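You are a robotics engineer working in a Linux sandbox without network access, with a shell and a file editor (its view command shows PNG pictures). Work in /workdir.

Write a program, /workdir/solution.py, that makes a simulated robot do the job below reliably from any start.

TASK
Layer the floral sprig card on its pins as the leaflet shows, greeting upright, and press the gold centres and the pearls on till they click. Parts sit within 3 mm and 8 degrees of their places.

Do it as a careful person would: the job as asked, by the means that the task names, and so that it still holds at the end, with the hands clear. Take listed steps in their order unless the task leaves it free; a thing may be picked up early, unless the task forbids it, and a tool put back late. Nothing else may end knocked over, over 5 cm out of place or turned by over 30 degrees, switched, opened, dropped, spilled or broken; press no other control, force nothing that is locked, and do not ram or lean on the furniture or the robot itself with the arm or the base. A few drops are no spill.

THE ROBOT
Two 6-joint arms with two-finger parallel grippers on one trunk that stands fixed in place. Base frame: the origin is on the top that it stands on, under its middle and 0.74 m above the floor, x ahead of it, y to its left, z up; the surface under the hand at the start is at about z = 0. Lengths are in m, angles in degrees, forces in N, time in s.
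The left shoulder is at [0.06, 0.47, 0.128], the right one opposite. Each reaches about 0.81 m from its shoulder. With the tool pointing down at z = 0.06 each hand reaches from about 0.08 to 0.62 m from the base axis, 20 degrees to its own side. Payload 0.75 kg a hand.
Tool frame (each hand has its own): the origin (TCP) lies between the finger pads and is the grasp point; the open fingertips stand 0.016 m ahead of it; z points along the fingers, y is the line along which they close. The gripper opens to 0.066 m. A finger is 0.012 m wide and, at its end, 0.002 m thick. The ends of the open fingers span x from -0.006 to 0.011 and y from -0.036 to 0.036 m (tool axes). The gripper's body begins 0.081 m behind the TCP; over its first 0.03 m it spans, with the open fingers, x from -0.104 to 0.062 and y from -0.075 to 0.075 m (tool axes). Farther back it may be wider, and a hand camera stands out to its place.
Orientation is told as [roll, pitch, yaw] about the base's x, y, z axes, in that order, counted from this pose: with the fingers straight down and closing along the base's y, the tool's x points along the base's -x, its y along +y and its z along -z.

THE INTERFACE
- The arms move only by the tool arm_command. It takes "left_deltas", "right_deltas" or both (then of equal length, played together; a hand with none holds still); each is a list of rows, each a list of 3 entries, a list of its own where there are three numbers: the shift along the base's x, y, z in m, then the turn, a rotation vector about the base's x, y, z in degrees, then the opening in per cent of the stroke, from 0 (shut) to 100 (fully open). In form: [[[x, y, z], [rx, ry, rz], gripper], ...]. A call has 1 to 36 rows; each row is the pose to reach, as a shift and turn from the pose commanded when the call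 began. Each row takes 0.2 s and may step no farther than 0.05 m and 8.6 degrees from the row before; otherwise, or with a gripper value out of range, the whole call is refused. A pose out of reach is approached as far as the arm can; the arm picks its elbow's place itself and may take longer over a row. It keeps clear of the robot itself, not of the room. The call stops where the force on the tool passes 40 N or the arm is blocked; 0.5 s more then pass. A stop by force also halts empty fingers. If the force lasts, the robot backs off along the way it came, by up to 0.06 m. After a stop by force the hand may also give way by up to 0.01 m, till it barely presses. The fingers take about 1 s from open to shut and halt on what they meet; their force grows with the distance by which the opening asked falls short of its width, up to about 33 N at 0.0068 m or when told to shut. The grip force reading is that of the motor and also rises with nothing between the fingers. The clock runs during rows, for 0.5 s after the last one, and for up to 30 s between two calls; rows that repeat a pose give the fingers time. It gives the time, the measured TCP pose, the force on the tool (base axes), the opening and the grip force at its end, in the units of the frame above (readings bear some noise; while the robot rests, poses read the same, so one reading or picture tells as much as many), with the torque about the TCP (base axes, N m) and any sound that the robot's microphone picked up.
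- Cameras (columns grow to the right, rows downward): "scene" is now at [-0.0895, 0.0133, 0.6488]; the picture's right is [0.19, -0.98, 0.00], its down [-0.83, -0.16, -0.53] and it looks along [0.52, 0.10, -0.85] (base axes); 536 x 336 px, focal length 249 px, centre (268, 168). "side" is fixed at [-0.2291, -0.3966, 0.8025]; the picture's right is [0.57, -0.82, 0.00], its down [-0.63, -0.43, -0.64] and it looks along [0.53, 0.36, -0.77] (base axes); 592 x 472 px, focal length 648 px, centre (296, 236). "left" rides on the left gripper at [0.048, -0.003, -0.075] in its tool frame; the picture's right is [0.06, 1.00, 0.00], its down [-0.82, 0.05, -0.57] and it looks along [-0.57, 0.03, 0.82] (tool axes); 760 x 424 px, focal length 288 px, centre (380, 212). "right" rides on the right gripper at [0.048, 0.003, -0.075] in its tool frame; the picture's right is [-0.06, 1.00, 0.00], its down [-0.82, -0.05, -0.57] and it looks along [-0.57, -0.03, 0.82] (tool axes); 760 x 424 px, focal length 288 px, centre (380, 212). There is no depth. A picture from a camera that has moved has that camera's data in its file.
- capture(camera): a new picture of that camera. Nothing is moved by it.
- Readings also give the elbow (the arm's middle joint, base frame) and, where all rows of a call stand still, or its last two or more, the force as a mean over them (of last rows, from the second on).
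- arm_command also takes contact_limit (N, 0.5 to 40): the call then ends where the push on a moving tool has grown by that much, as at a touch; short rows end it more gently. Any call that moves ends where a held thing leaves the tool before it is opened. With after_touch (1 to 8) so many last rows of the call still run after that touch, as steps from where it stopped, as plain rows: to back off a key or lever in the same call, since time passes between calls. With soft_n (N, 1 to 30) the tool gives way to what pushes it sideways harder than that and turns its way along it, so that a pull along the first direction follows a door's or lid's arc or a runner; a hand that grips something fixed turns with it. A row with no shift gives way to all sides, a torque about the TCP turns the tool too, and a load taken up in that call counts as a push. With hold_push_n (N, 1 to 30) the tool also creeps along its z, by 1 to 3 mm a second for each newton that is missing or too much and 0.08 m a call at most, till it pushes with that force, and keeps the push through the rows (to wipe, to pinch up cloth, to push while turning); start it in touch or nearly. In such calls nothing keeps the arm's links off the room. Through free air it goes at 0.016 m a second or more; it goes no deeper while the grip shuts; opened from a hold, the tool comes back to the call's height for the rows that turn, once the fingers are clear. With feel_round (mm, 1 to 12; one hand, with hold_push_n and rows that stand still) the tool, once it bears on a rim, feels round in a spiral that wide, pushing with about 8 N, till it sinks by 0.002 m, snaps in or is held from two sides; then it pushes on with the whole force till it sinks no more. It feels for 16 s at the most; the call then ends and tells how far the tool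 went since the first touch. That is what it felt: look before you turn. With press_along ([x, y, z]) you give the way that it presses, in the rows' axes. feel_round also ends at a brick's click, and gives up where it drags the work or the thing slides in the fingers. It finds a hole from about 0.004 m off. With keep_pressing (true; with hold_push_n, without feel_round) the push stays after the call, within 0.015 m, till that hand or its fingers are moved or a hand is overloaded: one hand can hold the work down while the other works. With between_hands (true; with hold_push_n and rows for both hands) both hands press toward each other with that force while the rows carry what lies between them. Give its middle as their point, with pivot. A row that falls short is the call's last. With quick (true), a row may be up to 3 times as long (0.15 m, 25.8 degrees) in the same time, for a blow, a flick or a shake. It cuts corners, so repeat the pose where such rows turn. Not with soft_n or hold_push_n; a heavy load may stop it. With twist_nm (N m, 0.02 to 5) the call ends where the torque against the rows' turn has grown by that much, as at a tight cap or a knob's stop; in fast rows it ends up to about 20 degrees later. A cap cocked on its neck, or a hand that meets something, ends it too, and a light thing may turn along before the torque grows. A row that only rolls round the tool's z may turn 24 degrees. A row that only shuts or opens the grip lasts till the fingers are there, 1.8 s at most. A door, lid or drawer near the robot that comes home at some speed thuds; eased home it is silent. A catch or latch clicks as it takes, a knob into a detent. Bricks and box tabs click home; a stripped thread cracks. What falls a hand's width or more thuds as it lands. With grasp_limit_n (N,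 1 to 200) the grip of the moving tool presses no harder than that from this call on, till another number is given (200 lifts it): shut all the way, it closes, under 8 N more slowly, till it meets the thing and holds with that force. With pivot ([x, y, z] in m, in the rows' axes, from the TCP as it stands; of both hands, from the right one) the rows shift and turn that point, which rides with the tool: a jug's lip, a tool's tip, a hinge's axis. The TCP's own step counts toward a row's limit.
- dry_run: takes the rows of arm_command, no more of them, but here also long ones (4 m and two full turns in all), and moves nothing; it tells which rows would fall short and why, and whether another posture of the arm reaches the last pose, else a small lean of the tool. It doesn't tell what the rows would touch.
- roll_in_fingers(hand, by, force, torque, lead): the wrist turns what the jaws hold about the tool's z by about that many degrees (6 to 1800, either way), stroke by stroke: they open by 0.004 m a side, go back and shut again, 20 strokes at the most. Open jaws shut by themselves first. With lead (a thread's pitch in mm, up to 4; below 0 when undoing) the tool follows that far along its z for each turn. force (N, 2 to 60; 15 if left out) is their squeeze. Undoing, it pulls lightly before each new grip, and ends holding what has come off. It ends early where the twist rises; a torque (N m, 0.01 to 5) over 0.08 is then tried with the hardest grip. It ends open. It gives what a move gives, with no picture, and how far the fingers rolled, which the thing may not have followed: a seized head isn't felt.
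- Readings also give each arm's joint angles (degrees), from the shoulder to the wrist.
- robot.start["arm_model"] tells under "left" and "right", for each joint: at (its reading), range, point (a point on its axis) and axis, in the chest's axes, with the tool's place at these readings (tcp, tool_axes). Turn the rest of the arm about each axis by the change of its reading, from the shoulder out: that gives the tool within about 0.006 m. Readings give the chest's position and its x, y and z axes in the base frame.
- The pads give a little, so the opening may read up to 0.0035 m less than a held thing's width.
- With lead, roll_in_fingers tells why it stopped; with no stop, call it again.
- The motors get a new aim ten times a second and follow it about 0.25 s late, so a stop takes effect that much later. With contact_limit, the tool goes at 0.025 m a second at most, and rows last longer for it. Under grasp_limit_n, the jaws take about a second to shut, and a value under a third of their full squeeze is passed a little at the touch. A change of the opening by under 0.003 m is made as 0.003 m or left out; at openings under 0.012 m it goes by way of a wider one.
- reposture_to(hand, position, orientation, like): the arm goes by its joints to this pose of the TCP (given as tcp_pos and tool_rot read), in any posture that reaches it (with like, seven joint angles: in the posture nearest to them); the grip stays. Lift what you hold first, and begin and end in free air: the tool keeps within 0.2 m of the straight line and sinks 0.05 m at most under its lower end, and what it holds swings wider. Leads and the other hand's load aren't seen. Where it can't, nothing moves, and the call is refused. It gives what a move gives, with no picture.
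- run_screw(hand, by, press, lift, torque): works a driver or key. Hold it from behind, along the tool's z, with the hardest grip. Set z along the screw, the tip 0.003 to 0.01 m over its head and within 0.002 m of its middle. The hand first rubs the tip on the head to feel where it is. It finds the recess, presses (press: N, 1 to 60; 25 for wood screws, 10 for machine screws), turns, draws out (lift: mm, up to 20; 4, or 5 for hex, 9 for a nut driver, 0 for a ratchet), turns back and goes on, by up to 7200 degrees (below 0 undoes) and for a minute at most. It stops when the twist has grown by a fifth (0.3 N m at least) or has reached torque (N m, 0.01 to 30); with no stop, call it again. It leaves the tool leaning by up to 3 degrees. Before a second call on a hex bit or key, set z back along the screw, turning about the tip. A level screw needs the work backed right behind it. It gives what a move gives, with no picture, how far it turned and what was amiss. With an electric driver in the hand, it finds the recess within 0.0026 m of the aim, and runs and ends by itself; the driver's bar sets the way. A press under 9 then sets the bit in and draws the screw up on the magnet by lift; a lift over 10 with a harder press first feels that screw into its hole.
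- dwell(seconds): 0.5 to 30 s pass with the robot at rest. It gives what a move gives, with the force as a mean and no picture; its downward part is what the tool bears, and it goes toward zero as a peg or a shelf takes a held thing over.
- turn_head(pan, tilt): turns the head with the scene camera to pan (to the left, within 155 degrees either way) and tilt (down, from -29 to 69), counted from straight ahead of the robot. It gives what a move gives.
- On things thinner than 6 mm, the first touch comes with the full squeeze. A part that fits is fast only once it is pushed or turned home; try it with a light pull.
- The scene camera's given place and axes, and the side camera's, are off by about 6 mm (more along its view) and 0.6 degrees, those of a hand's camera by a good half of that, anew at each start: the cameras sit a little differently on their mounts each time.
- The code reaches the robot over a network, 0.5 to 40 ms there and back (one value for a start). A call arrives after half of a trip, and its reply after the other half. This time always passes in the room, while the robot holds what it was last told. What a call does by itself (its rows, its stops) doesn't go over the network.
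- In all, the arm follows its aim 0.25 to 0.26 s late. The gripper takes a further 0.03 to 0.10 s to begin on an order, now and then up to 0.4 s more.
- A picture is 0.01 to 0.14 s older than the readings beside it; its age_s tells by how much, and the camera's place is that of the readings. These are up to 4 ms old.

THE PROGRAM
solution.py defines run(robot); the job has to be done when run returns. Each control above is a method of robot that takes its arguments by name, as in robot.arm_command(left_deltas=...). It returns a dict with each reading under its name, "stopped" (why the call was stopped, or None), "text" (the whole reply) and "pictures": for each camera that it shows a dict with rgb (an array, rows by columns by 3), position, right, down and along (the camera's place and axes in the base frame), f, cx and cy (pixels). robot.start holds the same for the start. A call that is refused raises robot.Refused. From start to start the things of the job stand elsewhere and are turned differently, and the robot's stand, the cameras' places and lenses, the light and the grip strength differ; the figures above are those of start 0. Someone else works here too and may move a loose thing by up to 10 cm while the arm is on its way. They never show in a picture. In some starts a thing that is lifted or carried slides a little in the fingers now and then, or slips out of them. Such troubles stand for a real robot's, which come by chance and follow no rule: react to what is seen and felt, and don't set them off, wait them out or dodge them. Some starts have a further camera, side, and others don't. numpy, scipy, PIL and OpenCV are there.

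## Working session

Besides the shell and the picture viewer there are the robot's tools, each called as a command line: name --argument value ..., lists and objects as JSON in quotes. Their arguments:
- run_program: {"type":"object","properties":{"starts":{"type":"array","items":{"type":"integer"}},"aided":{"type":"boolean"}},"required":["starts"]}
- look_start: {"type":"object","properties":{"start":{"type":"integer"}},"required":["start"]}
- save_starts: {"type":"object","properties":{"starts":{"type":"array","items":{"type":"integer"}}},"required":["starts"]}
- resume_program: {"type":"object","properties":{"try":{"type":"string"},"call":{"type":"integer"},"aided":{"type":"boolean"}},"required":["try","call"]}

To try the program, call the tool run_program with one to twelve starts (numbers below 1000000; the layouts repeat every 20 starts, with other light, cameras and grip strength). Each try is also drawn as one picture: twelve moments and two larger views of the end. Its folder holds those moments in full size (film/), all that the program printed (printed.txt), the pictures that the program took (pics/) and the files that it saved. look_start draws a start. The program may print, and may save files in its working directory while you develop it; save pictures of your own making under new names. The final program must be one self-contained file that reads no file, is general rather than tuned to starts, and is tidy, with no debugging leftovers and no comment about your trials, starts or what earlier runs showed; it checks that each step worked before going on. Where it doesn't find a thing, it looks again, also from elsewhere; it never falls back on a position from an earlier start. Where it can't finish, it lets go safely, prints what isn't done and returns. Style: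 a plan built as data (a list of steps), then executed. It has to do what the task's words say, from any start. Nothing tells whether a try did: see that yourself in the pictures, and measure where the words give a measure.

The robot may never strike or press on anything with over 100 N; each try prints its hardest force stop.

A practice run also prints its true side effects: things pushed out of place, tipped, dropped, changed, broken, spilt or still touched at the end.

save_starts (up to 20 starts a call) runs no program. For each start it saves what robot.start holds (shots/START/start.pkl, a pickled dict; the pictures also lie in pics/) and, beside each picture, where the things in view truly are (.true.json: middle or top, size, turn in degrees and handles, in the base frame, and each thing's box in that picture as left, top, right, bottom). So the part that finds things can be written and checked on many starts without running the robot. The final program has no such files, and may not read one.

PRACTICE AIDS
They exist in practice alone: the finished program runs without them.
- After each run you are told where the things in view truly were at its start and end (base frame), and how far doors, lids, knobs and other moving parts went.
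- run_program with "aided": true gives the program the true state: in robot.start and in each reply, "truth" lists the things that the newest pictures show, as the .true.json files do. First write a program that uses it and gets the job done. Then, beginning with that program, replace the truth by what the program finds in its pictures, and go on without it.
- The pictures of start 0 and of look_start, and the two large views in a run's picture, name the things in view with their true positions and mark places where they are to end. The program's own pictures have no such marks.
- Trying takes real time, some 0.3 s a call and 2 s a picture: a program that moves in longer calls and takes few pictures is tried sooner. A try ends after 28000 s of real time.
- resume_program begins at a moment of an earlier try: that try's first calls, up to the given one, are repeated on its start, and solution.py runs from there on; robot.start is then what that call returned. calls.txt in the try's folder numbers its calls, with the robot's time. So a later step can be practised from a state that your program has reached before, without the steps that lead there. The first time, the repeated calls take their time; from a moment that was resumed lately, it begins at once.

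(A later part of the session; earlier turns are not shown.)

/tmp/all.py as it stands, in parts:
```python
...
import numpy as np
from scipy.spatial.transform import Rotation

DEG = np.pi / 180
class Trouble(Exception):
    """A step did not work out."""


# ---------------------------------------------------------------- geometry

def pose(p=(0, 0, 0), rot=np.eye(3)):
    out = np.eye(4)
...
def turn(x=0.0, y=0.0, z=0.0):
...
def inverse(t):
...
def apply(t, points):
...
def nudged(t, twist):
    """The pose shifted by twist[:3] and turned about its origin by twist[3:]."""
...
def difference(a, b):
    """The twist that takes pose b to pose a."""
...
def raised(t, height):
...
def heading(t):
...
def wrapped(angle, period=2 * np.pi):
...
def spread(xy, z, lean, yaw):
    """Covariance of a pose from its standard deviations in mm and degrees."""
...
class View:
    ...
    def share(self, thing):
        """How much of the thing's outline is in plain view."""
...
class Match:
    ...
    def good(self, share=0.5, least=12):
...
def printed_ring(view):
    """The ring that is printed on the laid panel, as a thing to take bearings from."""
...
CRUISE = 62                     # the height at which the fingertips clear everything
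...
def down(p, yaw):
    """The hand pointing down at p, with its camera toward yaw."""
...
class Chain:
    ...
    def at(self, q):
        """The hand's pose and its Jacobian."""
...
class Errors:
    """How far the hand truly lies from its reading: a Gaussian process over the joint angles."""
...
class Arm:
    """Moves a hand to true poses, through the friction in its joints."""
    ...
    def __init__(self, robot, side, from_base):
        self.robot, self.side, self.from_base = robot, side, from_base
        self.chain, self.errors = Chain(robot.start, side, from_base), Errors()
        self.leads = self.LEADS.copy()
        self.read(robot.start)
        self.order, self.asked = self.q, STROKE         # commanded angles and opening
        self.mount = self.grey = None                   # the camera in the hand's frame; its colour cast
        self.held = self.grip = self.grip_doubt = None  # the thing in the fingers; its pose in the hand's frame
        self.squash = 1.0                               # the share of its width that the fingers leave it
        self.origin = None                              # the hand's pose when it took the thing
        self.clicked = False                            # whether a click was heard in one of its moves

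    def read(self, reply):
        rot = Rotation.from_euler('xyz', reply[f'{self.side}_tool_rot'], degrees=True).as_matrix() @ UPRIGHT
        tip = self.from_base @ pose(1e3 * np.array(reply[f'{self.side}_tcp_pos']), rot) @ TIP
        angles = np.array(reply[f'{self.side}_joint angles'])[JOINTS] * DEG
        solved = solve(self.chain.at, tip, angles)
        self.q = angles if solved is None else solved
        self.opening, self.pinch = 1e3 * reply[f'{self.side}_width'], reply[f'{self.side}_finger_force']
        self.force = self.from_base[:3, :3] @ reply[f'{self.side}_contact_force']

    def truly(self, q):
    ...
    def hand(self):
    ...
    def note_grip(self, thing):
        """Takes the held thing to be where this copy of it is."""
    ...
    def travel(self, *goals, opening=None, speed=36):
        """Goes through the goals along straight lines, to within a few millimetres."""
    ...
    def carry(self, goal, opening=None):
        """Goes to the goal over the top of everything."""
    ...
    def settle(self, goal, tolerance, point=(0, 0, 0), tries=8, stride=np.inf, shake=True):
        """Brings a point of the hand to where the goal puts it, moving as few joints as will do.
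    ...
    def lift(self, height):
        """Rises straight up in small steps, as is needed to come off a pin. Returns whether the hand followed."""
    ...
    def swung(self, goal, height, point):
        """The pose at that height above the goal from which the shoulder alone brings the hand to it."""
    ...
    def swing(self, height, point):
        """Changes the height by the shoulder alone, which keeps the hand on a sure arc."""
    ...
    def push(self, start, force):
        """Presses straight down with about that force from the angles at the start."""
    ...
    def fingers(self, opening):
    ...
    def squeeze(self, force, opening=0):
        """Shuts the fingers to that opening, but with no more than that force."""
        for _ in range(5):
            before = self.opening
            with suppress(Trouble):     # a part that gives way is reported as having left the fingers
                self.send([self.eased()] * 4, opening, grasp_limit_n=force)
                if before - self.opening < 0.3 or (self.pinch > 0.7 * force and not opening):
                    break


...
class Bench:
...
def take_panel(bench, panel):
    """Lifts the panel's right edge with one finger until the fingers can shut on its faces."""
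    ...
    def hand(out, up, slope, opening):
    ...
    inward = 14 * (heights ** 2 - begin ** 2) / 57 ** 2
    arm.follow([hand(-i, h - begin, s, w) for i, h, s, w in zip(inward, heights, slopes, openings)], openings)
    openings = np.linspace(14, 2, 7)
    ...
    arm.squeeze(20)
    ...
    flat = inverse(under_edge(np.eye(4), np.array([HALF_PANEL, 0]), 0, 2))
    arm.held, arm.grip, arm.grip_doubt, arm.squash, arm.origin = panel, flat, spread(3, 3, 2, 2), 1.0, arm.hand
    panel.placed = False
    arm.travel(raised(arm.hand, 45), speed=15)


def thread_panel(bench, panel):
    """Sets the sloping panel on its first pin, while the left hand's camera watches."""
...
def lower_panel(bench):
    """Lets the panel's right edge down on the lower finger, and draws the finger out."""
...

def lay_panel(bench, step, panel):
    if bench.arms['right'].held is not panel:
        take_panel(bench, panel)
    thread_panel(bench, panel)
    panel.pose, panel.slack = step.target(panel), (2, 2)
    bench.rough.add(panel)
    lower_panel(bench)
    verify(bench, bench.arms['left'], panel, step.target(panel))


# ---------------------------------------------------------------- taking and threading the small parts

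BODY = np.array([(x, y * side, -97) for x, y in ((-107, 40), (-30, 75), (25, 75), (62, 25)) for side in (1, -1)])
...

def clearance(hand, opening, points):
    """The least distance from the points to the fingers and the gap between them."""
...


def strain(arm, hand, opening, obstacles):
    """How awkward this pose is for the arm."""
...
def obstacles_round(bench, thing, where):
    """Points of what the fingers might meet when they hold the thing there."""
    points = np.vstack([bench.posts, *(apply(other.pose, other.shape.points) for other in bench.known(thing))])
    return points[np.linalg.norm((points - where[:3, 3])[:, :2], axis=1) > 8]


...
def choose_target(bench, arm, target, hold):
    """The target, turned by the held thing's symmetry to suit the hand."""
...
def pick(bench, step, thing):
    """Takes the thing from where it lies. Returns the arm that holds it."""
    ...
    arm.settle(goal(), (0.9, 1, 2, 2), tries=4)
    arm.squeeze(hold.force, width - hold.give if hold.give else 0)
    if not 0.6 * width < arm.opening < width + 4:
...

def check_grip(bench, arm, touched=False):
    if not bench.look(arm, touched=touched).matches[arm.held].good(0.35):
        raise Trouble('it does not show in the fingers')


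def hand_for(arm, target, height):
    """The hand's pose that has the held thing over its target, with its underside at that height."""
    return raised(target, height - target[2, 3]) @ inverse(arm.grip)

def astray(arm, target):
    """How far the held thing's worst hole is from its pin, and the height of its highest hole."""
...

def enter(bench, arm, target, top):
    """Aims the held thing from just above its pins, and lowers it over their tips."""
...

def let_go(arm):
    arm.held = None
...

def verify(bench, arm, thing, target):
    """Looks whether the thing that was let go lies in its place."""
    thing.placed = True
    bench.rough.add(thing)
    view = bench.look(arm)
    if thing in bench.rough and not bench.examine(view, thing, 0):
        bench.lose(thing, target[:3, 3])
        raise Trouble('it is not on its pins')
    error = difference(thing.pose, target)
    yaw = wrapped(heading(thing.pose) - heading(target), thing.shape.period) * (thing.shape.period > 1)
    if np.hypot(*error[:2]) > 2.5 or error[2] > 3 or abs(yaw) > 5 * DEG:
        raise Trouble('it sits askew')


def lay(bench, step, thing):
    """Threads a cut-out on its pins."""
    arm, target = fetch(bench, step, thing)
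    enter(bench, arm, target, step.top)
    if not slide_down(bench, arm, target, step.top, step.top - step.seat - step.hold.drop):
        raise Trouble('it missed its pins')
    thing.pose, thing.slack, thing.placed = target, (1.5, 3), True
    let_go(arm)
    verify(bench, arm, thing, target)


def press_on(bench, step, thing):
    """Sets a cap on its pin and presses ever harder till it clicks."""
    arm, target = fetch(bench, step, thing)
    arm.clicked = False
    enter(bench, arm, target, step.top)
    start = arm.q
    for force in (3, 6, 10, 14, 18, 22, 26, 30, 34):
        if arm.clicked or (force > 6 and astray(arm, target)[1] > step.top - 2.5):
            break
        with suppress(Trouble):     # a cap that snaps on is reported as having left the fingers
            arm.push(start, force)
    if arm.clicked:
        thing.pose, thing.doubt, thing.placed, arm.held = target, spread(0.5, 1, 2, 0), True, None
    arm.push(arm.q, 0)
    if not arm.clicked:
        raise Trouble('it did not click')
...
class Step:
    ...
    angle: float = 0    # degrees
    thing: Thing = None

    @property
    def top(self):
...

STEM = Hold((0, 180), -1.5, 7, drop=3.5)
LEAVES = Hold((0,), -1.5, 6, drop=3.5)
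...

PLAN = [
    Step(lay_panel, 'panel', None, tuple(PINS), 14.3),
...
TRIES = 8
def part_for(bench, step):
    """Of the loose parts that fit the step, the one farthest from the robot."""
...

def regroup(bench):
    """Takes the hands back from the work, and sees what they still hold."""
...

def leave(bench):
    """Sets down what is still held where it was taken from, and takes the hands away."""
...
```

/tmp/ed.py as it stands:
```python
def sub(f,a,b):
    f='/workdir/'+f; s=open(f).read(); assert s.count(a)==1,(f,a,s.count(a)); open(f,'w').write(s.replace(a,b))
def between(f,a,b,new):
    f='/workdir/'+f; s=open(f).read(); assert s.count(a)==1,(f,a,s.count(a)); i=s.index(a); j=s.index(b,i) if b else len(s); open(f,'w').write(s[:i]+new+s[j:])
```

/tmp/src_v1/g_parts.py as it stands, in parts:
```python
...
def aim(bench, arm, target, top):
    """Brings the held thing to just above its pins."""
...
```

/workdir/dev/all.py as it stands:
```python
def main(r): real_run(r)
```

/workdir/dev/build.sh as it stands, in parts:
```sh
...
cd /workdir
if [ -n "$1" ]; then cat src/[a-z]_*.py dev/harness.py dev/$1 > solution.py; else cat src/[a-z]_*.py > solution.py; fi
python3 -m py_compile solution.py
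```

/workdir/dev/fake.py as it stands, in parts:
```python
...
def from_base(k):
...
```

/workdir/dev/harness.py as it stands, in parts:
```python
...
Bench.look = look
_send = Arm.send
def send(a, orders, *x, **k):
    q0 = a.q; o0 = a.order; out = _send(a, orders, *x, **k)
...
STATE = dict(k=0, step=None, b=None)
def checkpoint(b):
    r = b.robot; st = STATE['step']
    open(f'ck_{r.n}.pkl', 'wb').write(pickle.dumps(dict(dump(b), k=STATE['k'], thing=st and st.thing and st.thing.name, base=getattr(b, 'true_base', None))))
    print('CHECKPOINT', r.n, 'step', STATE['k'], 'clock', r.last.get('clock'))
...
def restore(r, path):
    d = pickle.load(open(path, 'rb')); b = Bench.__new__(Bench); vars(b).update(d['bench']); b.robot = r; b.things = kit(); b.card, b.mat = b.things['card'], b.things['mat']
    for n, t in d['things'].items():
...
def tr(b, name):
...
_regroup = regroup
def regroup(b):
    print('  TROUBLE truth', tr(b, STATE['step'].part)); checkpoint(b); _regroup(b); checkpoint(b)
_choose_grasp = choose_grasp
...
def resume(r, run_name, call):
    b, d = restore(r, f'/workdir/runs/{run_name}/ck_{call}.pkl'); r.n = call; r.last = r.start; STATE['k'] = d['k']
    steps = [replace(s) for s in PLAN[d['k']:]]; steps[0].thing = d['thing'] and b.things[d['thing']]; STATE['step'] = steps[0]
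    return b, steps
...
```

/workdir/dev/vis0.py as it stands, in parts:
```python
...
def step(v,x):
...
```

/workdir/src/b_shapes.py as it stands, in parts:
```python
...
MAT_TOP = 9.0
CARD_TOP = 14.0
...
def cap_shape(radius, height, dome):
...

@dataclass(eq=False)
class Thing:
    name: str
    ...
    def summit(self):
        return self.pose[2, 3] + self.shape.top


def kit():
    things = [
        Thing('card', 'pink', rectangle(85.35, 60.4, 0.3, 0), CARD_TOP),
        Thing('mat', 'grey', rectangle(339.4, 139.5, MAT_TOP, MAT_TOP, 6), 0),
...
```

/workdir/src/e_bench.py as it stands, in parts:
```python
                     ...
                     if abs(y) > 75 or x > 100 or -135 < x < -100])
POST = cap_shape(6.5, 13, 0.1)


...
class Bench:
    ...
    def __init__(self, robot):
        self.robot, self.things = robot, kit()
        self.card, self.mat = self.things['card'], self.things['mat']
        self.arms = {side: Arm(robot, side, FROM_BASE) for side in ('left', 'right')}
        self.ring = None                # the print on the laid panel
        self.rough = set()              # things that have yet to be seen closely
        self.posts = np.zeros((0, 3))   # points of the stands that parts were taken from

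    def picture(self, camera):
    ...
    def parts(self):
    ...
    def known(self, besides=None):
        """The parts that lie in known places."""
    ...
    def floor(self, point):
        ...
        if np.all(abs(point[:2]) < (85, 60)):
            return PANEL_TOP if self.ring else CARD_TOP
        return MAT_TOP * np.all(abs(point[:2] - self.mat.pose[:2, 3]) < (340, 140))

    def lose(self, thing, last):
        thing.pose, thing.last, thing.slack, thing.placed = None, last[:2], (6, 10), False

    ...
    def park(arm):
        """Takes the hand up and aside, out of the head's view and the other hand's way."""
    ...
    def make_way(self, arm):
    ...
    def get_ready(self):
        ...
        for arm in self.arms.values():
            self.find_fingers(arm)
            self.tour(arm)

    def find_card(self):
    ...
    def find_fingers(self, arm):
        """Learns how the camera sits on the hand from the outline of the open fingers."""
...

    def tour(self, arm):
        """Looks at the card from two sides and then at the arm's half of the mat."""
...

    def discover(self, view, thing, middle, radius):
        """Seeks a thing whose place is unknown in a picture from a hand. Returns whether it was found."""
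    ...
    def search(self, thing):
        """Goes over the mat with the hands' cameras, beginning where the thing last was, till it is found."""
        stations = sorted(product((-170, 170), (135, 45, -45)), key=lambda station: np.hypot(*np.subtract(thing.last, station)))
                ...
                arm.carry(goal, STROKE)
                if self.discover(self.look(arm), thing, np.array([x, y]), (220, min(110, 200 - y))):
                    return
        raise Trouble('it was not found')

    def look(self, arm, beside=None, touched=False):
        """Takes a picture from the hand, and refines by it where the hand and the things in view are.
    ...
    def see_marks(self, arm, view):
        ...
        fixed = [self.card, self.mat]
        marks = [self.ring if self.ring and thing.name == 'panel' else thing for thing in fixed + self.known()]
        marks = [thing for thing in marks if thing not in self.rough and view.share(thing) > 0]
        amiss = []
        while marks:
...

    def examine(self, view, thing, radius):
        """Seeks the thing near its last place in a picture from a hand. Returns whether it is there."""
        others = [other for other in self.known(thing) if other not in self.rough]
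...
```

```bash
cd /workdir && cp -r src /tmp/src_v2 && cat > /tmp/e1.py <<'EOF'
exec(open('/tmp/ed.py').read())
sub('src/a_head.py','from scipy.spatial.transform import Rotation','from scipy.spatial import cKDTree\nfrom scipy.spatial.transform import Rotation')
sub('src/b_shapes.py','''        return self.pose[2, 3] + self.shape.top
''','''        return self.pose[2, 3] + self.shape.top

    def footprint(self):
        """Points all over the area under it."""
        return apply(self.pose, np.vstack([self.shape.points[::3] * [share, share, 0] for share in (0.25, 0.5, 0.75, 1)]))
''')
sub('src/d_arm.py','''        self.origin = None                              # the hand's pose when it took the thing
''','''        self.origin = self.first_grip = None            # the hand's pose and the grip when it took the thing
''')
sub('src/d_arm.py','''                if before - self.opening < 0.3 or (self.pinch > 0.7 * force and not opening):
''','''                if before - self.opening < 0.3:
''')
sub('src/d_arm.py','''        self.opening, self.pinch = 1e3 * reply[f'{self.side}_width'], reply[f'{self.side}_finger_force']
''','''        self.opening = 1e3 * reply[f'{self.side}_width']
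''')
sub('src/d_arm.py','''        self.force = self.from_base[:3, :3] @ reply[f'{self.side}_contact_force']
''','')
sub('dev/harness.py','''_send = Arm.send
''','''_read = Arm.read
def read(a, reply):
    _read(a, reply); a.pinch = reply[f'{a.side}_finger_force']; a.force = a.from_base[:3, :3] @ reply[f'{a.side}_contact_force']
Arm.read = read
_send = Arm.send
''')
# bench
sub('src/e_bench.py','''POST = cap_shape(6.5, 13, 0.1)
''','')
sub('src/e_bench.py','''        self.card, self.mat = self.things['card'], self.things['mat']
''','''        self.card, self.mat, self.panel = (self.things[name] for name in ('card', 'mat', 'panel'))
''')
sub('src/e_bench.py','''        self.posts = np.zeros((0, 3))   # points of the stands that parts were taken from
''','''        self.stands = np.zeros((0, 3))  # points of the places that parts were taken from
''')
sub('src/e_bench.py',"PANEL_TOP if self.ring else CARD_TOP","PANEL_TOP if self.panel.placed else CARD_TOP")
sub('src/e_bench.py','''    def lose(self, thing, last):
''','''    def take(self, arm, thing):
        """Notes that the thing has left its place in that hand."""
        if thing.rest > MAT_TOP and not any(thing.slack):
            self.stands = np.vstack([self.stands, thing.footprint()])
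        arm.held, arm.first_grip, thing.placed = thing, arm.grip, False

    def lose(self, thing, last):
''')
sub('src/e_bench.py','''        marks = [self.ring if self.ring and thing.name == 'panel' else thing for thing in fixed + self.known()]
        marks = [thing for thing in marks if thing not in self.rough and view.share(thing) > 0]
''','''        marks = [self.ring if thing is self.panel and thing.placed else thing for thing in fixed + self.known()]
        marks = [thing for thing in marks if thing and thing not in self.rough and view.share(thing) > 0]
''')
sub('src/e_bench.py','''    def examine(self, view, thing, radius):
''','''    def shows_card(self, view):
        """Whether the card, or what lies on it, was seen where it should be."""
        marks = [match for thing, match in view.matches.items() if thing is self.card or thing.placed]
        return sum(match.hits for match in marks if match.good(0.3, 0)) > 40

    def examine(self, view, thing, radius):
''')
# panel
sub('src/f_panel.py','''    arm.held, arm.grip, arm.grip_doubt, arm.squash, arm.origin = panel, flat, spread(3, 3, 2, 2), 1.0, arm.hand
    panel.placed = False
''','''    arm.grip, arm.grip_doubt, arm.squash, arm.origin, bench.ring = flat, spread(3, 3, 2, 2), 1.0, arm.hand, None
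    bench.take(arm, panel)
''')
between('src/f_panel.py','def lay_panel(',None,'''def lay_panel(bench, step, panel):
    arm, helper = bench.arms['right'], bench.arms['left']
    if arm.held is not panel:
        take_panel(bench, panel)
    thread_panel(bench, panel)
    panel.pose, panel.slack, panel.placed = step.target(panel), (2, 2), True
    bench.rough.add(panel)
    lower_panel(bench)
    bench.park(arm)
    helper.travel(down((0, -5, 75), -90 * DEG))
    bench.ring = printed_ring(verify(bench, helper, panel, step.target(panel)))
''')
# parts
between('src/g_parts.py','@dataclass\nclass Hold','def clearance','''AIMS = 1.5 * np.array([(0, 0), (0, 0), (1, 0), (-1, 0), (0, 1), (0, -1)])   # tried in turn after misses


@dataclass
class Hold:
    """How a kind of part is held."""
    yaws: tuple         # of the hand on the part, in degrees
    height: float       # of the fingertips above the part's underside
    force: float
    squeeze: float      # how far the fingers may close beyond the part's width
    play: float         # how far it may slide in the fingers before it is taken anew
    drop: float = 0     # how far above its seat it is let go
    soft: bool = False


''')
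sub('src/g_parts.py','[bench.posts, *(','[bench.stands, *(')
between('src/g_parts.py','    arm.squeeze(hold.force, width','def check_grip','''    arm.squeeze(hold.force, width - hold.squeeze)
    if not width - hold.squeeze + (-3 if hold.soft else 1) < arm.opening < width + 4:
        raise Trouble('the fingers missed it')
    arm.squash, arm.origin = min(1, (arm.opening + 0.8) / width) if hold.soft else 1, arm.hand
    arm.note_grip(replace(thing, doubt=spread(0.8, 0.4, 2, 2) + thing.doubt))
    arm.grip[1, 3] = inverse(grasp)[1, 3]
    if not arm.lift(step.top + 4 - thing.pose[2, 3] if thing.placed else 8):
        raise Trouble('it would not come up')
    bench.take(arm, thing)
    arm.travel(raised(arm.hand, 20))
    check_grip(bench, arm)
    return arm


def set_down(bench, arm):
    """Lays the held thing on a bare spot of the mat."""
    thing = arm.held
    taken = np.vstack([bench.stands, bench.card.footprint() * 1.2, *(other.footprint() for other in bench.known())])
    nearest, points = cKDTree(taken[:, :2]).query, thing.footprint() - thing.pose[:3, 3]
    points = points @ thing.pose[:3, :3]
    spots = [pose((x, y, MAT_TOP), turn(z=yaw * 90 * DEG)) for x, y, yaw in product(range(-260, 261, 20), range(-60, 141, 10), range(4))]
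    spots.sort(key=lambda spot: np.linalg.norm((spot - arm.hand)[:2, 3]) / 40 - min(nearest(apply(spot, points)[:, :2])[0].min(), 25))
    height = MAT_TOP + 1.5 + max(0, -inverse(arm.grip)[2, 3])
    spot = next((spot for spot in spots if strain(arm, hand_for(arm, spot, height), arm.opening + 9, taken) < 1.5), None)
    if spot is None:
        raise Trouble('there is no room to set it down')
    arm.carry(hand_for(arm, spot, height + 8))
    bench.look(arm)
    arm.settle(hand_for(arm, spot, height), (3, 1, 3, 5), tries=4, stride=4)
    thing.pose, thing.slack = spot, (1, 2)
    bench.rough.add(thing)
    let_go(arm)


def fetch(bench, step, thing):
    """Brings the thing over its pins. Returns the arm that holds it and the thing's target."""
    arm = next((arm for arm in bench.arms.values() if arm.held is thing), None) or pick(bench, step, thing)
    target = choose_target(bench, arm, step.target(thing), step.hold)
    if not has_slid(arm, step.hold):
        arm.carry(hand_for(arm, target, step.top + 8))
        check_grip(bench, arm)
    if has_slid(arm, step.hold):
        set_down(bench, arm)
        raise Trouble('it slid in the fingers')
    return arm, target


def has_slid(arm, hold):
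    slide = difference(inverse(arm.grip), inverse(arm.first_grip))
    return abs(slide[2]) > hold.play or np.hypot(*slide[:2]) > 2 * hold.play or np.hypot(*slide[3:5]) > 25 * DEG


''')
between('src/g_parts.py','def check_grip','def hand_for','''def check_grip(bench, arm, touched=False):
    view = bench.look(arm, touched=touched)
    if not view.matches[arm.held].good(0.35):
        raise Trouble('it does not show in the fingers')
    return view


''')
between('src/g_parts.py','def enter(','def let_go','''def aim(bench, arm, step, target):
    """Holds the thing just above its pins. Returns the target that it is aimed at."""
    target = nudged(target, np.r_[AIMS[step.misses % len(AIMS)], 0, 0, 0, 0])
    lever = max(np.linalg.norm(arm.held.shape.holes, axis=1).max(), 10)
    tolerance = (0.6, 1, min(2, 60 / lever), 25 / lever)
    for attempt in range(5):
        before, point = arm.q, arm.grip[:3, 3]
        met = arm.settle(arm.swung(hand_for(arm, target, step.top - 0.5), 3, point), tolerance, point, tries=6)
        if attempt and met and abs(arm.q - before).max() < 0.35 * DEG:
            break
        if not bench.shows_card(check_grip(bench, arm)):
            raise Astray('the card does not show where it should')
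    return target


def enter(bench, arm, target, top):
    """Lowers the held thing over the tips of its pins. Returns whether it went on them."""
    for _ in range(2):
        arm.swing(top - 4.5 - astray(arm, target)[1], arm.grip[:3, 3])
        check_grip(bench, arm, touched=True)
        off, height = astray(arm, target)
        if height < top - 2.6:
            return off < 2.6
    return False


def slide_down(bench, arm, target, top, end):
    """Takes the held thing down its pins to that height, or as far as it goes. Returns whether it is on them."""
    for height in np.linspace(top - 4.5, end, 2 + int((top - end) / 12))[1:]:
        arm.settle(hand_for(arm, target, height), (1.5, 1.2, 3, 3), arm.grip[:3, 3], 4, stride=3.5, shake=False)
        check_grip(bench, arm, touched=True)
        off, highest = astray(arm, target)
        if off > 2.6 or highest > height + 2.5:
            break
    return off <= 2.6 and highest < top - 3.5


''')
between('src/g_parts.py','def verify(',None,'''def verify(bench, arm, thing, target):
    """Looks whether the thing that was let go lies in its place. Returns the picture that shows it."""
    bench.rough.add(thing)
    for shift in (0, 25):
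        if shift:
            arm.travel(arm.hand @ pose((-shift, 0, -shift)))
        view = bench.look(arm)
        if thing not in bench.rough or bench.examine(view, thing, 0):
            break
    else:
        bench.lose(thing, target[:3, 3])
        raise Trouble('it is not on its pins')
    error = difference(thing.pose, target)
    yaw = wrapped(heading(thing.pose) - heading(target), thing.shape.period) * (thing.shape.period > 1)
    if np.hypot(*error[:2]) > 2.5 or error[2] > 3 or abs(yaw) > 5 * DEG:
        raise Trouble('it sits askew')
    return view


def lay(bench, step, thing):
    """Threads a cut-out on its pins."""
    arm, target = fetch(bench, step, thing)
    aimed = aim(bench, arm, step, target)
    end = step.seat + step.hold.drop + max(0, step.hold.height - inverse(arm.grip)[2, 3])
    if not (enter(bench, arm, aimed, step.top) and slide_down(bench, arm, aimed, step.top, min(end, step.top - 5))):
        step.misses += 1
        raise Trouble('it missed its pins')
    thing.pose, thing.slack, thing.placed = target, (1.5, 3), True
    let_go(arm)
    verify(bench, arm, thing, target)


def press(arm, start, forces):
    """Presses ever harder from the angles at the start, till it clicks."""
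    for force in forces:
        if not arm.clicked:
            with suppress(Trouble):     # a cap that snaps on is reported as having left the fingers
                arm.push(start, force)


def press_on(bench, step, thing):
    """Sets a cap on its pin and presses it home, first in the fingers and then, if need be, with their tips."""
    if not thing.placed:
        arm, target = fetch(bench, step, thing)
        arm.clicked = False
        aim(bench, arm, step, target)
        arm.swing(step.top - 3 - astray(arm, target)[1], arm.grip[:3, 3])
        start = arm.q
        press(arm, start, (3, 6))
        if not arm.clicked and astray(arm, target)[1] > step.top - 2.5:
            arm.push(arm.q, 0)
            step.misses += 1
            raise Trouble('it missed its pin')
        press(arm, start, (10, 14, 18, 22))
        thing.pose, thing.doubt, thing.slack = target, spread(0.5, 1, 2, 0), (3, 5)
        thing.placed, arm.held = True, None
        arm.push(arm.q, 0)
        let_go(arm)
        if arm.clicked:
            return
    press_from_above(bench, step, thing)


def press_from_above(bench, step, thing):
    """Presses a cap that sits loosely on its pin with the shut fingers."""
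    top = raised(step.target(thing), thing.shape.top)
    arm, goal = min(((arm, down(top[:3, 3], yaw * 45 * DEG)) for arm in bench.arms.values() for yaw in range(8)),
                    key=lambda way: strain(*way, 0, obstacles_round(bench, thing, top)))
    bench.make_way(arm)
    arm.carry(raised(goal, 25), 60)
    if not bench.examine(bench.look(arm), thing, 0):
        bench.lose(thing, top[:3, 3])
        raise Trouble('it is not on its pin')
    arm.clicked = False
    arm.fingers(0)
    arm.settle(arm.swung(raised(goal, 2), 5, np.zeros(3)), (0.8, 1, 2, 5))
    arm.swing(-5, np.zeros(3))
    press(arm, arm.q, (6, 14, 22, 28, 34))
    arm.push(arm.q, 0)
    let_go(arm)
    if not arm.clicked:
        raise Trouble('it did not click')
''')
sub('src/a_head.py','''    """A step did not work out."""
''','''    """A step did not work out."""


class Astray(Trouble):
    """The hands are not where they were thought to be."""
''')
# plan
sub('src/h_plan.py','''    thing: Thing = None
''','''    thing: Thing = None
    misses: int = 0
''')
between('src/h_plan.py','STEM = Hold','PLAN = [','''STEM = Hold((0, 180), height=-1.5, force=7, squeeze=4.5, play=6, drop=3.5)
LEAVES = Hold((0,), height=-1.5, force=6, squeeze=4.5, play=5, drop=3.5)
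LARGE = Hold((-18, 18), height=3.5, force=12, squeeze=5, play=4, drop=2.8, soft=True)
SMALL = Hold((-18, 18), height=4, force=12, squeeze=3.5, play=3.5, drop=4, soft=True)
BANNER = Hold((0, 180), height=-0.5, force=8, squeeze=4.5, play=4, drop=3)
CAP = Hold((0,), height=5.5, force=30, squeeze=7, play=3)

''')
between('src/h_plan.py','def regroup','def leave','''def regroup(bench, arm):
    """Takes the hand back from the work, and sees what it still holds."""
    thing, where = arm.held, arm.hand[:3, 3]
    if thing is bench.panel:
        seen = arm.opening > 0.3
    else:
        seen = thing and bench.look(arm, touched=True).matches[thing].good(0.35)
    if thing and not seen:
        if thing is not bench.panel and where[2] > 45:
            set_down(bench, arm)
        arm.held = None
        bench.lose(thing, where)
    if arm.hand[2, 3] < CRUISE - 15:
        if not arm.held:
            arm.fingers(arm.opening + 9)
        if arm.held or arm.hand[2, 2] < -0.9:
            arm.lift(max(6, 44 - arm.hand[2, 3]))
        else:
            arm.travel(arm.hand @ pose((0, 0, -30)), speed=10)


def carry_out(bench, step):
    lost = 0
    for attempt in range(TRIES):
        try:
            step.thing = step.thing or part_for(bench, step)
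            if step.thing.pose is None and not bench.search(step.thing):
                lost += 1
                raise Trouble('it was not found')
            return step.action(bench, step, step.thing)
        except Trouble as trouble:
            print(f'{step}: {trouble}')
            if lost > 1:
                break
            for arm in bench.arms.values():
                with suppress(Trouble):
                    regroup(bench, arm)
                    if isinstance(trouble, Astray) and arm.held:
                        bench.take_bearings(arm)
    raise Trouble(f'{step} failed {attempt + 1} times')


''')
sub('src/e_bench.py','''                if self.discover(self.look(arm), thing, np.array([x, y]), (220, min(110, 200 - y))):
                    return
        raise Trouble('it was not found')
''','''                if self.discover(self.look(arm), thing, np.array([x, y]), (220, min(110, 200 - y))):
                    return True
        return False
''')
sub('src/e_bench.py','''        """Goes over the mat with the hands' cameras, beginning where the thing last was, till it is found."""''','''        """Goes over the mat with the hands' cameras, from where the thing last was. Returns whether it was found."""''')
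between('src/e_bench.py','    def tour(','    def discover','''    def take_bearings(self, arm):
        """Learns anew where the hand truly is, by looking at the card from two sides."""
        self.make_way(arm)
        arm.errors, side = Errors(), np.sign(arm.chain.points[0, 0])
        for x, y, z, yaw in ((20, -10, 90, 20), (60, 0, 62, 90)):
            arm.carry(down((side * x, y, z), (side * yaw - 90) * DEG))
            self.look(arm)

    def tour(self, arm):
        """Looks at the arm's half of the mat."""
        side = np.sign(arm.chain.points[0, 0])
        for x, y, z, yaw in ((170, 40, 75, 70), (150, 135, 125, 0)):
            arm.travel(down((side * x, y, z), (side * yaw - 90) * DEG))
            view = self.look(arm)
        for thing in self.parts():
            if thing.pose is None:
                self.discover(view, thing, arm.hand[:3, 3], (220, 62))

''')
sub('src/e_bench.py','''            self.find_fingers(arm)
''','''            self.find_fingers(arm)
            self.take_bearings(arm)
''')
sub('dev/harness.py','''def regroup(b):
    print('  TROUBLE truth', tr(b, STATE['step'].part)); checkpoint(b); _regroup(b); checkpoint(b)''','''def regroup(b, arm):
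    if arm.side == 'left': print('  TROUBLE truth', tr(b, STATE['step'].part)); checkpoint(b)
    _regroup(b, arm)
    if arm.side == 'right': checkpoint(b)''')
sub('dev/harness.py',"b.card, b.mat = b.things['card'], b.things['mat']","b.card, b.mat, b.panel = b.things['card'], b.things['mat'], b.things['panel']")
sub('dev/harness.py',"steps[0].thing = d['thing'] and b.things[d['thing']];","steps[0].thing = d['thing'] and b.things[d['thing']]; steps[0].misses = d.get('misses', 0);")
sub('dev/harness.py',"thing=st and st.thing and st.thing.name,","thing=st and st.thing and st.thing.name, misses=st and st.misses,")
EOF
python3 /tmp/e1.py && dev/build.sh all.py && cat dev/fake.py | head -60
```

```text
Traceback (most recent call last):
  File "/tmp/e1.py", line 95, in <module>
    sub('src/g_parts.py','[bench.posts, *(','[bench.stands, *(')
    ~~~^^^^^^^^^^^^^^^^^^^^^^^^^^^^^^^^^^^^^^^^^^^^^^^^^^^^^^^^^
  File "<string>", line 2, in sub
AssertionError: ('/workdir/src/g_parts.py', '[bench.posts, *(', 2)
```

```bash
cd /workdir && cp /tmp/src_v2/* src/ && python3 - <<'EOF'
s=open('/workdir/dev/harness.py').read()
a=s.index('_read = Arm.read'); b=s.index('_send = Arm.send')
open('/workdir/dev/harness.py','w').write(s[:a]+s[b:])
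s=open('/tmp/e1.py').read()
s=s.replace("sub('src/g_parts.py','[bench.posts, *(','[bench.stands, *(')","sub('src/g_parts.py','points = np.vstack([bench.posts, *(','points = np.vstack([bench.stands, *(')")
open('/tmp/e1.py','w').write(s)
EOF
python3 /tmp/e1.py && dev/build.sh all.py && cat dev/fake.py | head -80
```

```text
exec(open('/workdir/dev/lib.py').read())
class Fake:
    Refused=KeyError
    def __init__(s,k): s.start=pickle.load(open(f'/workdir/shots/{k}/start.pkl','rb'))
def from_base(k):
    T=json.load(open(glob.glob(f'/workdir/shots/{k}/pics/*scene.true.json')[0]))['things']; p=[t for t in T if t['name']=='inked panel'][0]['centre']
    return pose((1e3*p[1]-230,-(1e3*p[0]+10),0),turn(z=90*DEG))
```

```bash
cd /workdir && cat > dev/lint.py <<'EOF'
import ast,builtins,symtable,sys,glob,re
src=''.join(open(f).read() for f in sorted(glob.glob('/workdir/src/[a-z]_*.py')))
top=symtable.symtable(src,'s','exec'); G={s.get_name() for s in top.get_symbols() if s.is_assigned() or s.is_imported() or s.is_namespace()}
used=set()
def walk(t):
    for s in t.get_symbols():
        n=s.get_name()
        if s.is_global() and s.is_referenced():
            used.add(n)
            if n not in G and not hasattr(builtins,n): print('undefined',n,'in',t.get_name())
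        if t.get_type()=='function' and s.is_local() and not s.is_referenced() and n not in('_','self') and not any(n in [x.get_name() for x in c.get_symbols()] for c in t.get_children()): print('unused local',n,'in',t.get_name())
    for c in t.get_children(): walk(c)
walk(top)
print('unused globals',G-used-{'run'})
tree=ast.parse(src); attrs={n.attr for n in ast.walk(tree) if isinstance(n,ast.Attribute) and isinstance(n.ctx,ast.Load)}
stores={n.attr for n in ast.walk(tree) if isinstance(n,ast.Attribute) and isinstance(n.ctx,ast.Store)}
defs=set()
for c in ast.walk(tree):
    if isinstance(c,ast.ClassDef):
        for n in c.body:
            if isinstance(n,ast.FunctionDef): defs.add(n.name)
            elif isinstance(n,ast.AnnAssign): defs.add(n.target.id)
            elif isinstance(n,ast.Assign): defs|={x.id for t in n.targets for x in ast.walk(t) if isinstance(x,ast.Name)}
print('unused attrs',{a for a in (stores|defs)-attrs if not a.startswith('__')})
own={n.attr for n in ast.walk(tree) if isinstance(n,ast.Attribute) and isinstance(n.value,ast.Name) and n.value.id in('bench','arm','self','thing','step','view','hold','helper','panel','other')}
print('unknown attrs',own-stores-defs)
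print('lines',src.count('\n'),'long',[i+1 for i,l in enumerate(src.split('\n')) if len(l)>140])
EOF
python3 dev/lint.py
```

```text
unused local angles in __init__
unused local axis in gripped
unused local scale in gripped
unused local yaw in span
unused local .0 in genexpr
unused local petal in blossom_shape
unused local eye in outline
unused local eye in cover
unused local opening in __init__
unused local eye in outline
unused local eye in cover
unused local .0 in genexpr
unused local .0 in genexpr
unused local .0 in genexpr
unused local pixels in reaches_for
unused local .0 in genexpr
unused local .0 in genexpr
unused local .0 in genexpr
unused local .0 in genexpr
unused local .0 in genexpr
unused local start in send
unused local .0 in genexpr
unused local .0 in genexpr
unused local .0 in genexpr
unused local besides in known
unused local held in known
unused local .0 in genexpr
unused local .0 in genexpr
unused local .0 in genexpr
unused local .0 in genexpr
unused local here in choose_grasp
unused local there in choose_grasp
unused local .0 in genexpr
unused local .0 in genexpr
unused local .0 in genexpr
unused local .0 in genexpr
unused local .0 in genexpr
unused local .0 in genexpr
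undefined self in top
unused local .0 in genexpr
unused local step in part_for
unused globals {'tilt'}
unused attrs set()
unknown attrs set()
lines 1717 long []
```

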